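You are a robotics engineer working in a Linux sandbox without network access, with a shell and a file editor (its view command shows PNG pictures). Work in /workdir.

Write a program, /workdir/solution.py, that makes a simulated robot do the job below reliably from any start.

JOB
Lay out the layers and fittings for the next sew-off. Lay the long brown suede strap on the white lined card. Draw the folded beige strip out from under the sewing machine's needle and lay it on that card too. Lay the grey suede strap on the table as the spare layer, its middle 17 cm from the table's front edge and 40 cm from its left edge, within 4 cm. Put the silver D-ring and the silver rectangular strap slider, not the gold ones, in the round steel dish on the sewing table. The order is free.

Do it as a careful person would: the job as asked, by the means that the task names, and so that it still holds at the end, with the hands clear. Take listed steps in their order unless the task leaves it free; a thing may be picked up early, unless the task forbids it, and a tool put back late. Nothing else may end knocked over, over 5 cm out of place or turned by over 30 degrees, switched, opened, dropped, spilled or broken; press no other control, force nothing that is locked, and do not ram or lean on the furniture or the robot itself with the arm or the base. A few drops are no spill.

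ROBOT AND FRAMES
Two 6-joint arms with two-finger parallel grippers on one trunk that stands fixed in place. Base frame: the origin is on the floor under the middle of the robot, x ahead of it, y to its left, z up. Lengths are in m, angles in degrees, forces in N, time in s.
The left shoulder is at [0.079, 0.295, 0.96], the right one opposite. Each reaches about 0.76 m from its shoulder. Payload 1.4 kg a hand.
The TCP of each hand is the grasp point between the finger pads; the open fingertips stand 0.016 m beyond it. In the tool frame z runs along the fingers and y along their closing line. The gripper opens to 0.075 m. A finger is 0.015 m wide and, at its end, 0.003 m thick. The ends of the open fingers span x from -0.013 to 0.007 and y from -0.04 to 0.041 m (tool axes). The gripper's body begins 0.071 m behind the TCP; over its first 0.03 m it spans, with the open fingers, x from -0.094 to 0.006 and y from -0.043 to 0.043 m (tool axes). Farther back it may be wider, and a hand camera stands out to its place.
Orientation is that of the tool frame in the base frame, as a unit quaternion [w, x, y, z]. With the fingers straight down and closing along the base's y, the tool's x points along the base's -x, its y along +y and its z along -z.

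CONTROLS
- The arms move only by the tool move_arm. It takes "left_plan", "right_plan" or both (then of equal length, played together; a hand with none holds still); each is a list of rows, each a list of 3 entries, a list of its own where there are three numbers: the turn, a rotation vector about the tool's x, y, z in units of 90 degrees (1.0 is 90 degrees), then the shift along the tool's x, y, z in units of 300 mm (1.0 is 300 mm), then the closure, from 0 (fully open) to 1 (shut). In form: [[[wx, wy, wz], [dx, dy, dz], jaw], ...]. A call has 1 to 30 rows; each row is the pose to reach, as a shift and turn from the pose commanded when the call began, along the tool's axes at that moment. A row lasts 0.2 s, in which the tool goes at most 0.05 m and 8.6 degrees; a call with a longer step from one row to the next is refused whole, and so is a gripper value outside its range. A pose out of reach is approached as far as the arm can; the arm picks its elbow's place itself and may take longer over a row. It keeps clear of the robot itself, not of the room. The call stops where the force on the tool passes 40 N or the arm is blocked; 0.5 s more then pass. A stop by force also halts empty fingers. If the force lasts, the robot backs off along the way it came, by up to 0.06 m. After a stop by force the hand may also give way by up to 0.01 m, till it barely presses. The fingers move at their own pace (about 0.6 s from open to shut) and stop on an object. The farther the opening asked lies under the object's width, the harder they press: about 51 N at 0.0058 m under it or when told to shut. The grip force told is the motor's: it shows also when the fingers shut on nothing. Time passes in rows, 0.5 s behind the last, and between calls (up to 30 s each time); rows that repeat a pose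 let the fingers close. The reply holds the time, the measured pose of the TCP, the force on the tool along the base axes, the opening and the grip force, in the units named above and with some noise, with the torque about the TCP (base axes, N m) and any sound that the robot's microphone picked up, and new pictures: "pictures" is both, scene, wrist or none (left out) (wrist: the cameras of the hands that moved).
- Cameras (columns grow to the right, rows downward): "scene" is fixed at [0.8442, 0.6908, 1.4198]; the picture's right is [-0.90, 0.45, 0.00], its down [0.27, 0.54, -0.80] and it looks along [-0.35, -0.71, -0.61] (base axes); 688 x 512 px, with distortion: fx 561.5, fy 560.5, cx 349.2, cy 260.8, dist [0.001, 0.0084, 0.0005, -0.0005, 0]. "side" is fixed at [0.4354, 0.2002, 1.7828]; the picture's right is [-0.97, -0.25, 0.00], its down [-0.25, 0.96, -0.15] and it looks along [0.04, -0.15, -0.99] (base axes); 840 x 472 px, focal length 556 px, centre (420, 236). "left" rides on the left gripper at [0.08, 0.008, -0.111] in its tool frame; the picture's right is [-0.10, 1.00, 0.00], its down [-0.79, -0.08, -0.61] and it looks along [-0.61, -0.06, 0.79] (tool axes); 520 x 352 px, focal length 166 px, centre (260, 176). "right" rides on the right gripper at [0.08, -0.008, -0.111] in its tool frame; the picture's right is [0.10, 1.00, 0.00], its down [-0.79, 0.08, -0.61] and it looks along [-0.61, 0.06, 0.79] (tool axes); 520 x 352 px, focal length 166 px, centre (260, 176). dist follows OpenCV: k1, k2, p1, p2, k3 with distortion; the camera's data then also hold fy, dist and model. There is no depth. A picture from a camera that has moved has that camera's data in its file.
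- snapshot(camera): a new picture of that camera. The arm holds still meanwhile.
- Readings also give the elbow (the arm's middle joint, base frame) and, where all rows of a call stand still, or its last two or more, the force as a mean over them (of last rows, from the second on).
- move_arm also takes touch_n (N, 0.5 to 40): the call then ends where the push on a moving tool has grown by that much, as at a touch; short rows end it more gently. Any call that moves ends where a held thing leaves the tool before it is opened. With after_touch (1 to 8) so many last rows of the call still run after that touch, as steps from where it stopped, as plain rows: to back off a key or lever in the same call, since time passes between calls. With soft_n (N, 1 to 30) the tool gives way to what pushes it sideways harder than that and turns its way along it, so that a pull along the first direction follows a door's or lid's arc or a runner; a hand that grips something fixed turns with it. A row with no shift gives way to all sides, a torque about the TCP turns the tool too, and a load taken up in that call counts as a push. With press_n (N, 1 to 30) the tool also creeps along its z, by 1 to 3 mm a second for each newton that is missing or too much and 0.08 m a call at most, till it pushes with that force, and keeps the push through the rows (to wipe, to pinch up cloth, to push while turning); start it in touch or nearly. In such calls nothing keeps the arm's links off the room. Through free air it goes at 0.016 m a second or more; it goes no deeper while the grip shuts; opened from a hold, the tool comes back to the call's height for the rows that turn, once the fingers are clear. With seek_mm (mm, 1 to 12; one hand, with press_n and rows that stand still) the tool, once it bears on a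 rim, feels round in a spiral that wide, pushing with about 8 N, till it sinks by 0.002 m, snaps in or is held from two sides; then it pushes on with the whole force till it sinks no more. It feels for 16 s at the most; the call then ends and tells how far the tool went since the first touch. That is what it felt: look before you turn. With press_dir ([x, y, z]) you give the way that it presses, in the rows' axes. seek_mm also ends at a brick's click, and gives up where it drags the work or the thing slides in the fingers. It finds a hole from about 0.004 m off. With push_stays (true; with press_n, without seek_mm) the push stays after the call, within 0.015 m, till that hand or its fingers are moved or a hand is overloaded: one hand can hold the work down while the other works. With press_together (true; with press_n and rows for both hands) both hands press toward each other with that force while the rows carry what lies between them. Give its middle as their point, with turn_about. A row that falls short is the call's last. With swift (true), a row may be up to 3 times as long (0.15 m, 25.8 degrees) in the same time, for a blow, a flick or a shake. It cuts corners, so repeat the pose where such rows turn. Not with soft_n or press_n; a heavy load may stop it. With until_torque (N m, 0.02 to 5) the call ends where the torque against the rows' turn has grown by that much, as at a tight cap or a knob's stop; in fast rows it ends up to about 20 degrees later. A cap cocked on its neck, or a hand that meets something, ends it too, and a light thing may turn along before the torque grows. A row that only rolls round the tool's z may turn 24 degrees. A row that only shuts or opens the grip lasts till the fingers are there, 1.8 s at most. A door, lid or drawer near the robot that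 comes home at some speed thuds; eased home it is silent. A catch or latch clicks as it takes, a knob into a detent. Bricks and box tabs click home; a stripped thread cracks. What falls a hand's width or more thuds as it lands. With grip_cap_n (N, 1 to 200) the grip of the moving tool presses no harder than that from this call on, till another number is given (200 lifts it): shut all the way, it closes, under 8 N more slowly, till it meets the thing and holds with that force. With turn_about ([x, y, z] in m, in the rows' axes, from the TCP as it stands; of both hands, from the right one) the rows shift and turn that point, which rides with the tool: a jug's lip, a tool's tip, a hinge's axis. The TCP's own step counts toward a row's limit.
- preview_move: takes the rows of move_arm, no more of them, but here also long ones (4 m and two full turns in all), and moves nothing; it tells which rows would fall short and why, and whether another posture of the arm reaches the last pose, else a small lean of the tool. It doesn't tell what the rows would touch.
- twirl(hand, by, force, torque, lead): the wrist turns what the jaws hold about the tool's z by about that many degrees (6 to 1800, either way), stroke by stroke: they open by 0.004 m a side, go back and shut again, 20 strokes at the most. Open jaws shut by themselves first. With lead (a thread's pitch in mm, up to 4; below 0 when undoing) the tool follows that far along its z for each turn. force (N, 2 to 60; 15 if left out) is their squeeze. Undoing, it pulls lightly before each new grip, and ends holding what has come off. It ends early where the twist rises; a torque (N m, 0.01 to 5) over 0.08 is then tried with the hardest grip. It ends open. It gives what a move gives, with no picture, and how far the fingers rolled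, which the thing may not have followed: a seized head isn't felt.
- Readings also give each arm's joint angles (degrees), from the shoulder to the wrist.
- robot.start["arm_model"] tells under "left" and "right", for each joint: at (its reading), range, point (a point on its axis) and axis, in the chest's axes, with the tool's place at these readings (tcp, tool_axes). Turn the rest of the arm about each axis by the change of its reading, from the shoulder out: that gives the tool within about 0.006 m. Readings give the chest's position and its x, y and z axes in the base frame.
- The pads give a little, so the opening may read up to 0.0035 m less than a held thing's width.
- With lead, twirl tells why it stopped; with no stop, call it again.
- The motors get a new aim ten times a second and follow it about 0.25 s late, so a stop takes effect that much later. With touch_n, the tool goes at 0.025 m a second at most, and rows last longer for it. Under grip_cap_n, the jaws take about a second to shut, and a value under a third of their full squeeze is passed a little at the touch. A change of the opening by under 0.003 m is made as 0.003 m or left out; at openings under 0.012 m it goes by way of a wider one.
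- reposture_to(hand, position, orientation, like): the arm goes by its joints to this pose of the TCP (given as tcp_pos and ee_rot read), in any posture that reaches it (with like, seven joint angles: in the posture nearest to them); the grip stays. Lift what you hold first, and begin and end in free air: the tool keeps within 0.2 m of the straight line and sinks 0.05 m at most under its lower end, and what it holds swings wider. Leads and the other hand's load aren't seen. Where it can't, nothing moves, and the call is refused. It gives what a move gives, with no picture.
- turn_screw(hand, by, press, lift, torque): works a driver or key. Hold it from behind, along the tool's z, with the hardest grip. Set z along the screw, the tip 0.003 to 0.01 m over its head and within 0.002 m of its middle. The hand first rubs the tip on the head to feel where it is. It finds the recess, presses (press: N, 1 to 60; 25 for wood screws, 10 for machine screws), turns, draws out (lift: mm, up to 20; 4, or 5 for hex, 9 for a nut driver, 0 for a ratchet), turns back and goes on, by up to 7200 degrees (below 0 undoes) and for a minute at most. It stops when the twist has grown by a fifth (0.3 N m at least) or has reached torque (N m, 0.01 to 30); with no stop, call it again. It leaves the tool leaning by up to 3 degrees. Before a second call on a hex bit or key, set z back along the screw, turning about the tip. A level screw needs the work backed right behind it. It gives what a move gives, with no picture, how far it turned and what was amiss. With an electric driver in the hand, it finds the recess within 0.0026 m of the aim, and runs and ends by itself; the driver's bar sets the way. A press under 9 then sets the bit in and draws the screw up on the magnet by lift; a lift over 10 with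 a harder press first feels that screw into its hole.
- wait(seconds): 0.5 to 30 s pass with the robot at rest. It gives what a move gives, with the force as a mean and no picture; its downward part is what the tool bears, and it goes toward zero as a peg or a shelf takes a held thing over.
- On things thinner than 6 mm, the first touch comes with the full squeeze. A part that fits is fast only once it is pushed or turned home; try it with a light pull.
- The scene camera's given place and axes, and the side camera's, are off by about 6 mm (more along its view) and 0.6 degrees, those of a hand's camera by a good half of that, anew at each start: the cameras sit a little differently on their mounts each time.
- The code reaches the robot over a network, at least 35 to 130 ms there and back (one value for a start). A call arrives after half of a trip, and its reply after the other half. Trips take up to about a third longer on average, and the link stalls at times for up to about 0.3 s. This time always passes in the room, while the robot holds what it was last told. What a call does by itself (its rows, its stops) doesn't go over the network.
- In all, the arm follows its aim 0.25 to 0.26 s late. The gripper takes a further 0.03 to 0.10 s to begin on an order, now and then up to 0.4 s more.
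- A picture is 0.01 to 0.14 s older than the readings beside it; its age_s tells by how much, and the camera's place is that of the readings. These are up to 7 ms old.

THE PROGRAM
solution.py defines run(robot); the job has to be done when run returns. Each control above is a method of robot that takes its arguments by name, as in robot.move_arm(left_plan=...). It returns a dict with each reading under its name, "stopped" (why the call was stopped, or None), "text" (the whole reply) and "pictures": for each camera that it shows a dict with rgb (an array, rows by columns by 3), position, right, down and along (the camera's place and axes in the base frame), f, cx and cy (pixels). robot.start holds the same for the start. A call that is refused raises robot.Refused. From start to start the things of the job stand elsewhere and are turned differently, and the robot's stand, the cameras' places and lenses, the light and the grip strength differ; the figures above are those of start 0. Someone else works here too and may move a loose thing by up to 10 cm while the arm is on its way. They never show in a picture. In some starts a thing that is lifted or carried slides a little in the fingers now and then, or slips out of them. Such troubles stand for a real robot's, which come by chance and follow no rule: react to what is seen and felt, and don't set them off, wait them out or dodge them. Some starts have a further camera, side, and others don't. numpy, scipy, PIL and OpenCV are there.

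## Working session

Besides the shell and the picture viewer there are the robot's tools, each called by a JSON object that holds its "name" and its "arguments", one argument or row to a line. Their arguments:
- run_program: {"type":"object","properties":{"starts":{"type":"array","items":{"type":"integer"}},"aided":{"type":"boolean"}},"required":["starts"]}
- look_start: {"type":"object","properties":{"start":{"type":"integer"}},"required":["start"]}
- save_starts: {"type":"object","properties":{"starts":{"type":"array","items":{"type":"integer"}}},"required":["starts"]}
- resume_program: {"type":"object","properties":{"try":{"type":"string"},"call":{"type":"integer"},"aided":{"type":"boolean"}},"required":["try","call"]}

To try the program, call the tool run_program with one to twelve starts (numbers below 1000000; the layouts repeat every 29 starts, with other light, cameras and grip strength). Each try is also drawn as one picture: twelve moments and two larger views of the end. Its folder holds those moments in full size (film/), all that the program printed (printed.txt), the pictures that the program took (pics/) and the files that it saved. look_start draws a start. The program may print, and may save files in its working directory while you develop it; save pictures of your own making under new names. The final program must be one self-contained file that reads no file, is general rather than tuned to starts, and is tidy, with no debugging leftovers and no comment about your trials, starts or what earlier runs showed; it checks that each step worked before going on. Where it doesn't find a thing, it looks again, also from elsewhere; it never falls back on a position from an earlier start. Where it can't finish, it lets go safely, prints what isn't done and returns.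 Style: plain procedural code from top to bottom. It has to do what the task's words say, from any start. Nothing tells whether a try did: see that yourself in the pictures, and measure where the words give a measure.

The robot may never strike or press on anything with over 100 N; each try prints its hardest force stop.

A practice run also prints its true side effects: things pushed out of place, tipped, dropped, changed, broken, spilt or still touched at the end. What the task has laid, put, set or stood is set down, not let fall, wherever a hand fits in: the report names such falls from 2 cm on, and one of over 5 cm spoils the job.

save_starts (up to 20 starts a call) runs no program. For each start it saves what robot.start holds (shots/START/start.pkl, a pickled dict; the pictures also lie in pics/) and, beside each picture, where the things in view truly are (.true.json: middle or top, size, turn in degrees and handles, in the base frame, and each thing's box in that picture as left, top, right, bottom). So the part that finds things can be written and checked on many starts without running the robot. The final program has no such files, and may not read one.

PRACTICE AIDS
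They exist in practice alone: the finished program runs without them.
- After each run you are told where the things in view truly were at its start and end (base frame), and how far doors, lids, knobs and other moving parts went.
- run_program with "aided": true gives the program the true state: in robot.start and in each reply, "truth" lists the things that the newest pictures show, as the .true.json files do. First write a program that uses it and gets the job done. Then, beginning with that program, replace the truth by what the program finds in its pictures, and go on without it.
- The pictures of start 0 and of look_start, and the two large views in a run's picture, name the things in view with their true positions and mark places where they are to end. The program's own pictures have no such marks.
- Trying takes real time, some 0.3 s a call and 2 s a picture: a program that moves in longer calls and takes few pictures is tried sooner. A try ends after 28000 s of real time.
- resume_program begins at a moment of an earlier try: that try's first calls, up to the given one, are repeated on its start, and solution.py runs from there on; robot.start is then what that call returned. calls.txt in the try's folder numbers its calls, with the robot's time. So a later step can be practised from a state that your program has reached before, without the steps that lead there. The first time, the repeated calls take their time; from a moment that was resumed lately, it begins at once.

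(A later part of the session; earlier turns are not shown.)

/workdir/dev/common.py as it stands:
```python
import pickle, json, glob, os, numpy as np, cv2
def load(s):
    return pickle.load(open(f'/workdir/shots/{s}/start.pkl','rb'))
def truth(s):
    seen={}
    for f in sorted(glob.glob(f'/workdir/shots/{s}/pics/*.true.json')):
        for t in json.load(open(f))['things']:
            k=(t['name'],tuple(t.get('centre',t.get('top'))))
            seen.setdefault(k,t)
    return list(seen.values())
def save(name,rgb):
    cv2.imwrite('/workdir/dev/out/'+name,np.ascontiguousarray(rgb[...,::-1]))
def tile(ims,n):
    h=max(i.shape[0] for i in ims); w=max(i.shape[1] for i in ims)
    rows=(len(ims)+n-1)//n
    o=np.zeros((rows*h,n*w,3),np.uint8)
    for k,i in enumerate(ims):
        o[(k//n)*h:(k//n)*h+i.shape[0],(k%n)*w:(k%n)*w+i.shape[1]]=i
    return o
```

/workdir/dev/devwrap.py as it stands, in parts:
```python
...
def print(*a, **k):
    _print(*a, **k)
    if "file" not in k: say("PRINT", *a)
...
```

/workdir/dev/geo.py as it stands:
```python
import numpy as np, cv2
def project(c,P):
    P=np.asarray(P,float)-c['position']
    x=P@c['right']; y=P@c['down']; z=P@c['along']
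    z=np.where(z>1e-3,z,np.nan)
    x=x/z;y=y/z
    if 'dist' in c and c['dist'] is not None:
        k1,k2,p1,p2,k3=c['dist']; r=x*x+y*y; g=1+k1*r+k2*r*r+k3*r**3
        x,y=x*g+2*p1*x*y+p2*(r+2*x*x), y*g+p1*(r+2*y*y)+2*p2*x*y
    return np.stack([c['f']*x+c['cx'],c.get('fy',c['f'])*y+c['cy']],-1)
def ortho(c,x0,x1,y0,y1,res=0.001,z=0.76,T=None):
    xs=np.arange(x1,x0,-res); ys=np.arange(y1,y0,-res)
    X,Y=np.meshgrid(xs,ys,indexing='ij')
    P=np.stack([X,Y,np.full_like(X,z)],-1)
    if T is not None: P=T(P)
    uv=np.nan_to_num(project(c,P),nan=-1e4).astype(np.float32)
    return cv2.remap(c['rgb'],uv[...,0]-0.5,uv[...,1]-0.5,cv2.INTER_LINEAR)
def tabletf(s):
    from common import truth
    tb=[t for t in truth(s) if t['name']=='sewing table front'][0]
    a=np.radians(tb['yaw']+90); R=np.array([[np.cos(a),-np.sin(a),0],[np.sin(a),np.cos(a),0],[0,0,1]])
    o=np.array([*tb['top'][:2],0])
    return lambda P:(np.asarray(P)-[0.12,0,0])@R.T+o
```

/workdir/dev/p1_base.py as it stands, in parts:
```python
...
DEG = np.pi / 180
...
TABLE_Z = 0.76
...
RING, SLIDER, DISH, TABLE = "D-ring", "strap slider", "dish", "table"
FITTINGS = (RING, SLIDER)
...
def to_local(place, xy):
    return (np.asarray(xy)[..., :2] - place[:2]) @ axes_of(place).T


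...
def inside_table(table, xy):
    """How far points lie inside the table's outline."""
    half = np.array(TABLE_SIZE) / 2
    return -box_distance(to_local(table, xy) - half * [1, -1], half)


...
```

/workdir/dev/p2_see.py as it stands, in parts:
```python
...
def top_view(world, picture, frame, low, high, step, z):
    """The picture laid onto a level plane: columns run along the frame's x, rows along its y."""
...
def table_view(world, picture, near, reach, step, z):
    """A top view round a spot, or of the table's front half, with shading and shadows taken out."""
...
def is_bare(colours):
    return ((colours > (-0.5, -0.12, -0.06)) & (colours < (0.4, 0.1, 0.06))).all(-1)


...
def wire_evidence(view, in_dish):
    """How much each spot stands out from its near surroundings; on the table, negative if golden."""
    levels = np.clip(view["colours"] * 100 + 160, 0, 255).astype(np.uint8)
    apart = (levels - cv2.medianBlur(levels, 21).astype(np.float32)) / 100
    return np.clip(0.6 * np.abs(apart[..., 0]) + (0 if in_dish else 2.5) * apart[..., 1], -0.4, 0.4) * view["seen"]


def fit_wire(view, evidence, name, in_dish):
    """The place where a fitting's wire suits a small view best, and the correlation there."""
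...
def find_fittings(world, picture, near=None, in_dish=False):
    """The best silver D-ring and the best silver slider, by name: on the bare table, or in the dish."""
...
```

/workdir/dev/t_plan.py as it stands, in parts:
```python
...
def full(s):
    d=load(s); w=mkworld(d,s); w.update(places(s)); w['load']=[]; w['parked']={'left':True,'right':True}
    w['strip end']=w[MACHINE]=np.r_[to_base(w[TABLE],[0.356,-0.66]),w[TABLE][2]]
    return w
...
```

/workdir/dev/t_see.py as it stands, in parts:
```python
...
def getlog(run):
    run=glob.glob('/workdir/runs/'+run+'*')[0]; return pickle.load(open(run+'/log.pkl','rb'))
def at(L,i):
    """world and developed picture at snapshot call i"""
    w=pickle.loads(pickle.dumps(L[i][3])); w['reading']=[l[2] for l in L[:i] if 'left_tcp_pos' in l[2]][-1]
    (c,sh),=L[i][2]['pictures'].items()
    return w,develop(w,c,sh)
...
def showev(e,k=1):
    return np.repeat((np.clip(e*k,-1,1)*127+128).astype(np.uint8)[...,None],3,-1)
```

View /workdir/dev/out/a.png

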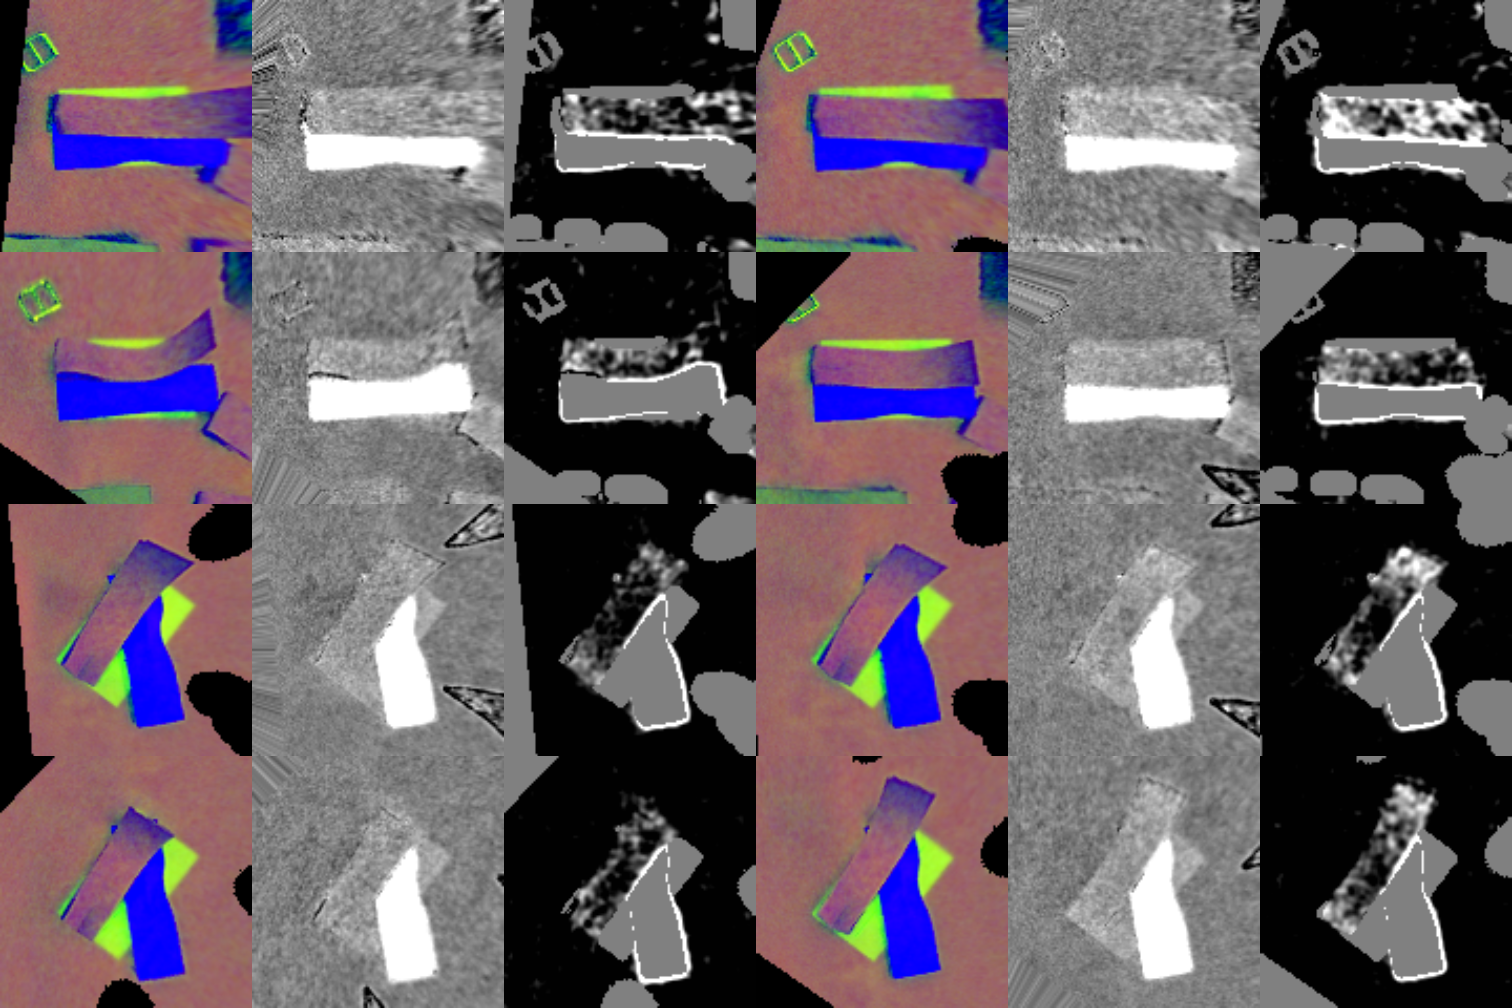

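```bash
cd /workdir/dev && cat > t_col.py <<'E'
from t_see import *
ims=[[],[],[]]; lim=[(-.6,.3),(-.12,.12),(-.05,.08)]
for run,idx,pl in (('008_start29',(148,150,155,159),(0.548,0.074,0)),('008_start32',(181,183,185,187),(0.412,-0.025,-53*DEG))):
  L=getlog(run); pl=np.array(pl)
  for i in idx:
    w,p=at(L,i); v=top_view(w,p,pl,(-.15,-.15),(.15,.15),0.002,TABLE_Z+0.008)
    c=cv2.GaussianBlur(v['colours'],(0,0),2); loc=to_local(pl,v['points'])
    s=(np.abs(loc[...,0]+0.01)<0.04)&(np.abs(loc[...,1])<0.008)
    t=v['seen']&(np.abs(loc[...,1])>0.07)&(inside_table(w[TABLE],v['points'])>0.02)&(to_local(w[TABLE],v['points'])[...,0]<0.27)&is_bare(c)
    print(i,np.median(c[s],0).round(3),np.median(c[t],0).round(3))
    for r,(a,b) in enumerate(((0,2),(1,2),(0,1))):
        im=np.full((200,200,3),255,np.uint8); im[0]=0; im[:,0]=0
        for m,col in ((t,(0,0,255)),(s,(255,0,0))):
            x=np.clip((c[m][:,a]-lim[a][0])/(lim[a][1]-lim[a][0])*199,0,199).astype(int); y=199-np.clip((c[m][:,b]-lim[b][0])/(lim[b][1]-lim[b][0])*199,0,199).astype(int)
            im[y,x]=col
        ims[r].append(im)
save('a.png',tile(sum(ims,[]),8))
E
python3 t_col.py
```

```text
148 [-0.016 -0.038  0.045] [ 0.027 -0.006  0.003]
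150 [-0.042 -0.05   0.049] [ 0.015 -0.001  0.002]
155 [-0.053 -0.049  0.049] [ 0.012 -0.01   0.006]
159 [-0.015 -0.046  0.048] [ 0.021  0.008 -0.005]
181 [-0.392 -0.06   0.047] [ 0.018 -0.011  0.007]
183 [-0.12  -0.043  0.048] [-0.037 -0.013  0.008]
185 [-0.249 -0.054  0.046] [ 0.078  0.009 -0.002]
187 [-0.223 -0.054  0.05 ] [-0.016 -0.02   0.007]
```

View /workdir/dev/out/a.png

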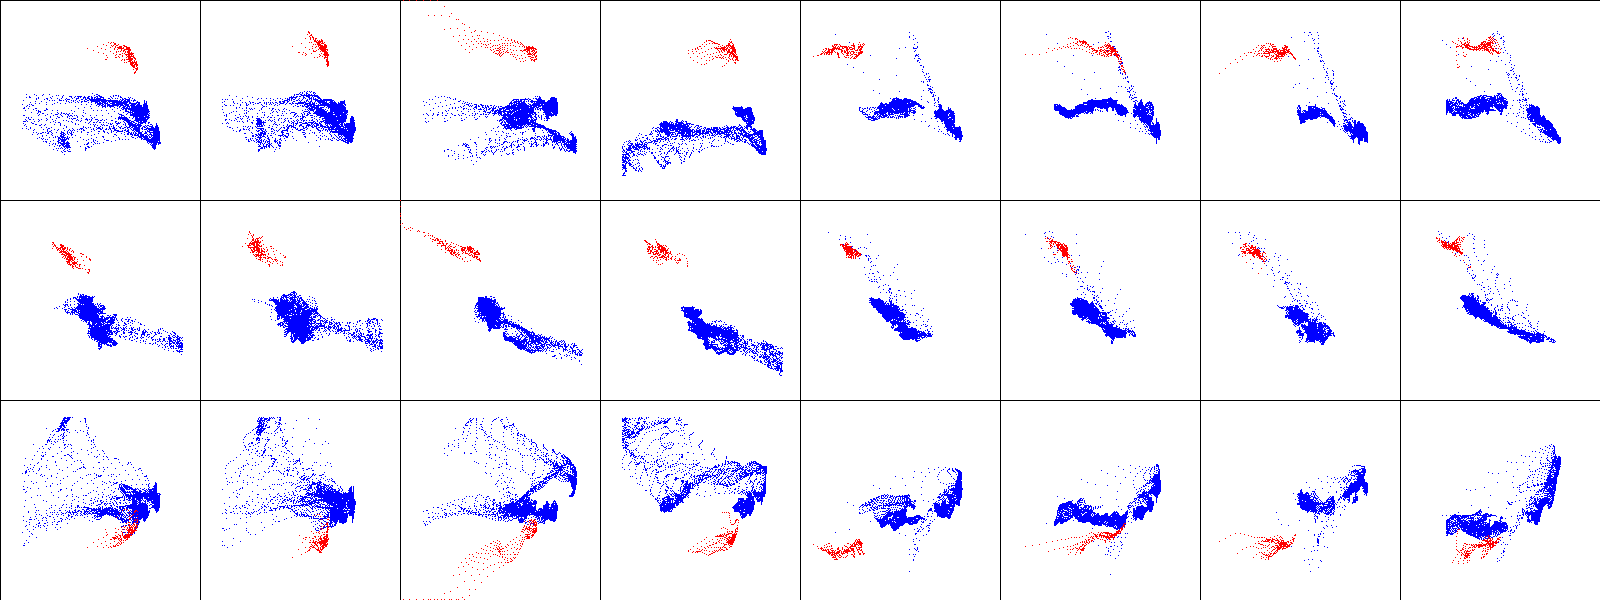

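```bash
cd /workdir/dev && cat > t_dish.py <<'E'
from t_see import *
ims=[]
for run,idx,near in (('008_start29',(53,176),(0.466,-0.144)),('008_start32',(51,80,82,85),(0.488,-0.346))):
  L=getlog(run)
  for i in idx:
    w,p=at(L,i); near=np.array(near); v=table_view(w,p,near,0.09,0.001,TABLE_Z+0.016)
    rgb=L[i][2]['pictures'][p['name']]['rgb']
    im=cv2.remap(np.clip(rgb*1.3,0,255).astype(np.uint8),v['pixels'].astype(np.float32),None,cv2.INTER_CUBIC)
    print(i,{k:(f['place'].round(3),round(f['score'],2)) for k,f in find_fittings(w,p,near,True).items()})
    ims+=[cv2.resize(x[:180,:180],None,fx=2,fy=2) for x in (im,showev(wire_evidence(v,True),2.5))]
save('a.png',tile(ims,4))
E
python3 t_dish.py
```

```text
53 {'D-ring': (array([ 0.47 , -0.127,  0.363]), 0.55)}
176 {'D-ring': (array([ 0.468, -0.128,  2.117]), 0.65)}
51 {'D-ring': (array([ 0.49 , -0.319,  3.164]), 0.57)}
80 {'strap slider': (array([ 0.491, -0.38 ,  1.567]), 0.39), 'D-ring': (array([ 0.492, -0.323,  3.504]), 0.6)}
82 {'D-ring': (array([ 0.491, -0.323,  3.478]), 0.61)}
85 {'D-ring': (array([ 0.493, -0.379,  4.708]), 0.63)}
```

View /workdir/dev/out/a.png

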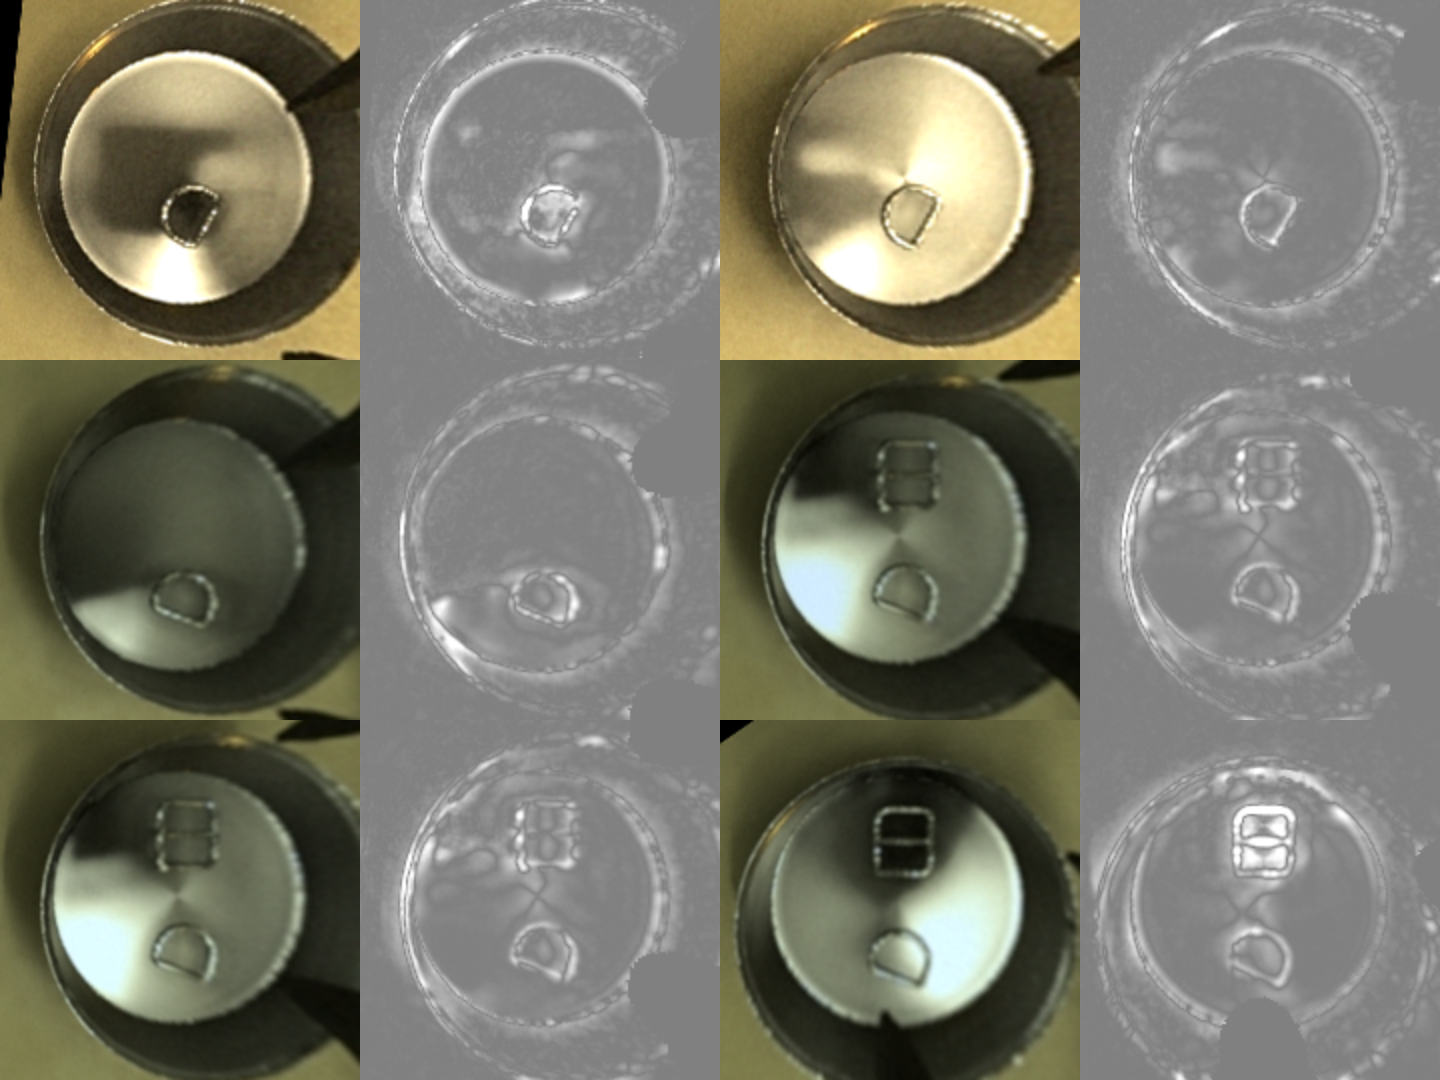

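```bash
cd /workdir/dev && cat > t_dish.py <<'E'
from t_see import *
def ridge(v,near,k=7,cap=0.3):
    b=np.ascontiguousarray(v['colours'][...,0]); K=cv2.getStructuringElement(cv2.MORPH_ELLIPSE,(k,k))
    e=cv2.morphologyEx(b,cv2.MORPH_CLOSE,K)-cv2.morphologyEx(b,cv2.MORPH_OPEN,K)
    return np.clip(e,0,cap)*v['seen']*(np.linalg.norm(v['points'][...,:2]-near,axis=-1)<0.058)
ims=[]
for run,idx,near,tr in (('008_start29',(53,176),(0.470,-0.145),{RING:(0.468,-0.127)}),('008_start32',(51,80,82,85),(0.488,-0.346),{RING:(.49,-.32),SLIDER:(.491,-.378)})):
  L=getlog(run)
  for i in idx:
    w,p=at(L,i); near=np.array(near); v=table_view(w,p,near,0.09,0.001,TABLE_Z+0.016)
    for k,cap in ((7,0.3),(7,0.15),(9,0.2)):
        e=ridge(v,near,k,cap); out=[]
        for n in FITTINGS:
            o=[m for m in FITTINGS if m!=n][0]
            ee=e*(np.linalg.norm(v['points'][...,:2]-tr[o],axis=-1)>0.02) if o in tr else e
            f=fit_wire(v,ee,n,True); out.append((n,f['place'].round(3),round(f['score'],2)))
        print(i,k,cap,out)
    ims+=[cv2.resize(x[:180,:180],None,fx=2,fy=2) for x in (showev(ridge(v,near,7,0.3),3),showev(ridge(v,near,7,0.15),6))]
save('a.png',tile(ims,4))
E
python3 t_dish.py
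```

```text
53 7 0.3 [('D-ring', array([ 0.471, -0.131,  3.243]), 0.63), ('strap slider', array([ 0.512, -0.151,  1.463]), 0.29)]
53 7 0.15 [('D-ring', array([ 0.471, -0.131,  3.243]), 0.52), ('strap slider', array([ 0.512, -0.151,  1.463]), 0.29)]
53 9 0.2 [('D-ring', array([ 0.468, -0.126,  0.678]), 0.49), ('strap slider', array([ 0.512, -0.151,  1.463]), 0.3)]
176 7 0.3 [('D-ring', array([ 0.468, -0.128,  2.091]), 0.78), ('strap slider', array([ 0.512, -0.14 ,  1.646]), 0.26)]
176 7 0.15 [('D-ring', array([ 0.468, -0.128,  2.091]), 0.72), ('strap slider', array([ 0.512, -0.14 ,  1.646]), 0.26)]
176 9 0.2 [('D-ring', array([ 0.468, -0.128,  2.091]), 0.71), ('strap slider', array([ 0.512, -0.146,  1.542]), 0.27)]
51 7 0.3 [('D-ring', array([ 0.491, -0.318,  3.452]), 0.71), ('strap slider', array([ 0.525, -0.366,  1.043]), 0.28)]
51 7 0.15 [('D-ring', array([ 0.489, -0.318,  3.426]), 0.64), ('strap slider', array([ 0.525, -0.366,  1.043]), 0.3)]
51 9 0.2 [('D-ring', array([ 0.489, -0.316, -0.056]), 0.62), ('strap slider', array([ 0.53 , -0.351,  1.462]), 0.32)]
80 7 0.3 [('D-ring', array([ 0.491, -0.323,  3.426]), 0.7), ('strap slider', array([ 0.492, -0.38 ,  1.541]), 0.55)]
80 7 0.15 [('D-ring', array([ 0.491, -0.323,  3.426]), 0.66), ('strap slider', array([ 0.492, -0.38 ,  1.514]), 0.54)]
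80 9 0.2 [('D-ring', array([ 0.491, -0.323,  3.452]), 0.69), ('strap slider', array([ 0.492, -0.38 ,  1.514]), 0.52)]
82 7 0.3 [('D-ring', array([ 0.491, -0.323,  3.452]), 0.72), ('strap slider', array([ 0.491, -0.38 ,  1.541]), 0.54)]
82 7 0.15 [('D-ring', array([ 0.491, -0.323,  3.452]), 0.68), ('strap slider', array([ 0.491, -0.38 ,  1.541]), 0.52)]
82 9 0.2 [('D-ring', array([ 0.491, -0.323,  3.478]), 0.69), ('strap slider', array([ 0.491, -0.38 ,  1.541]), 0.52)]
85 7 0.3 [('D-ring', array([ 0.488, -0.32 ,  3.53 ]), 0.76), ('strap slider', array([ 0.49 , -0.375,  1.593]), 0.68)]
85 7 0.15 [('D-ring', array([ 0.488, -0.32 ,  3.556]), 0.72), ('strap slider', array([ 0.49 , -0.375,  1.593]), 0.47)]
85 9 0.2 [('D-ring', array([ 0.488, -0.32 ,  3.583]), 0.72), ('strap slider', array([ 0.491, -0.374,  1.672]), 0.42)]
```

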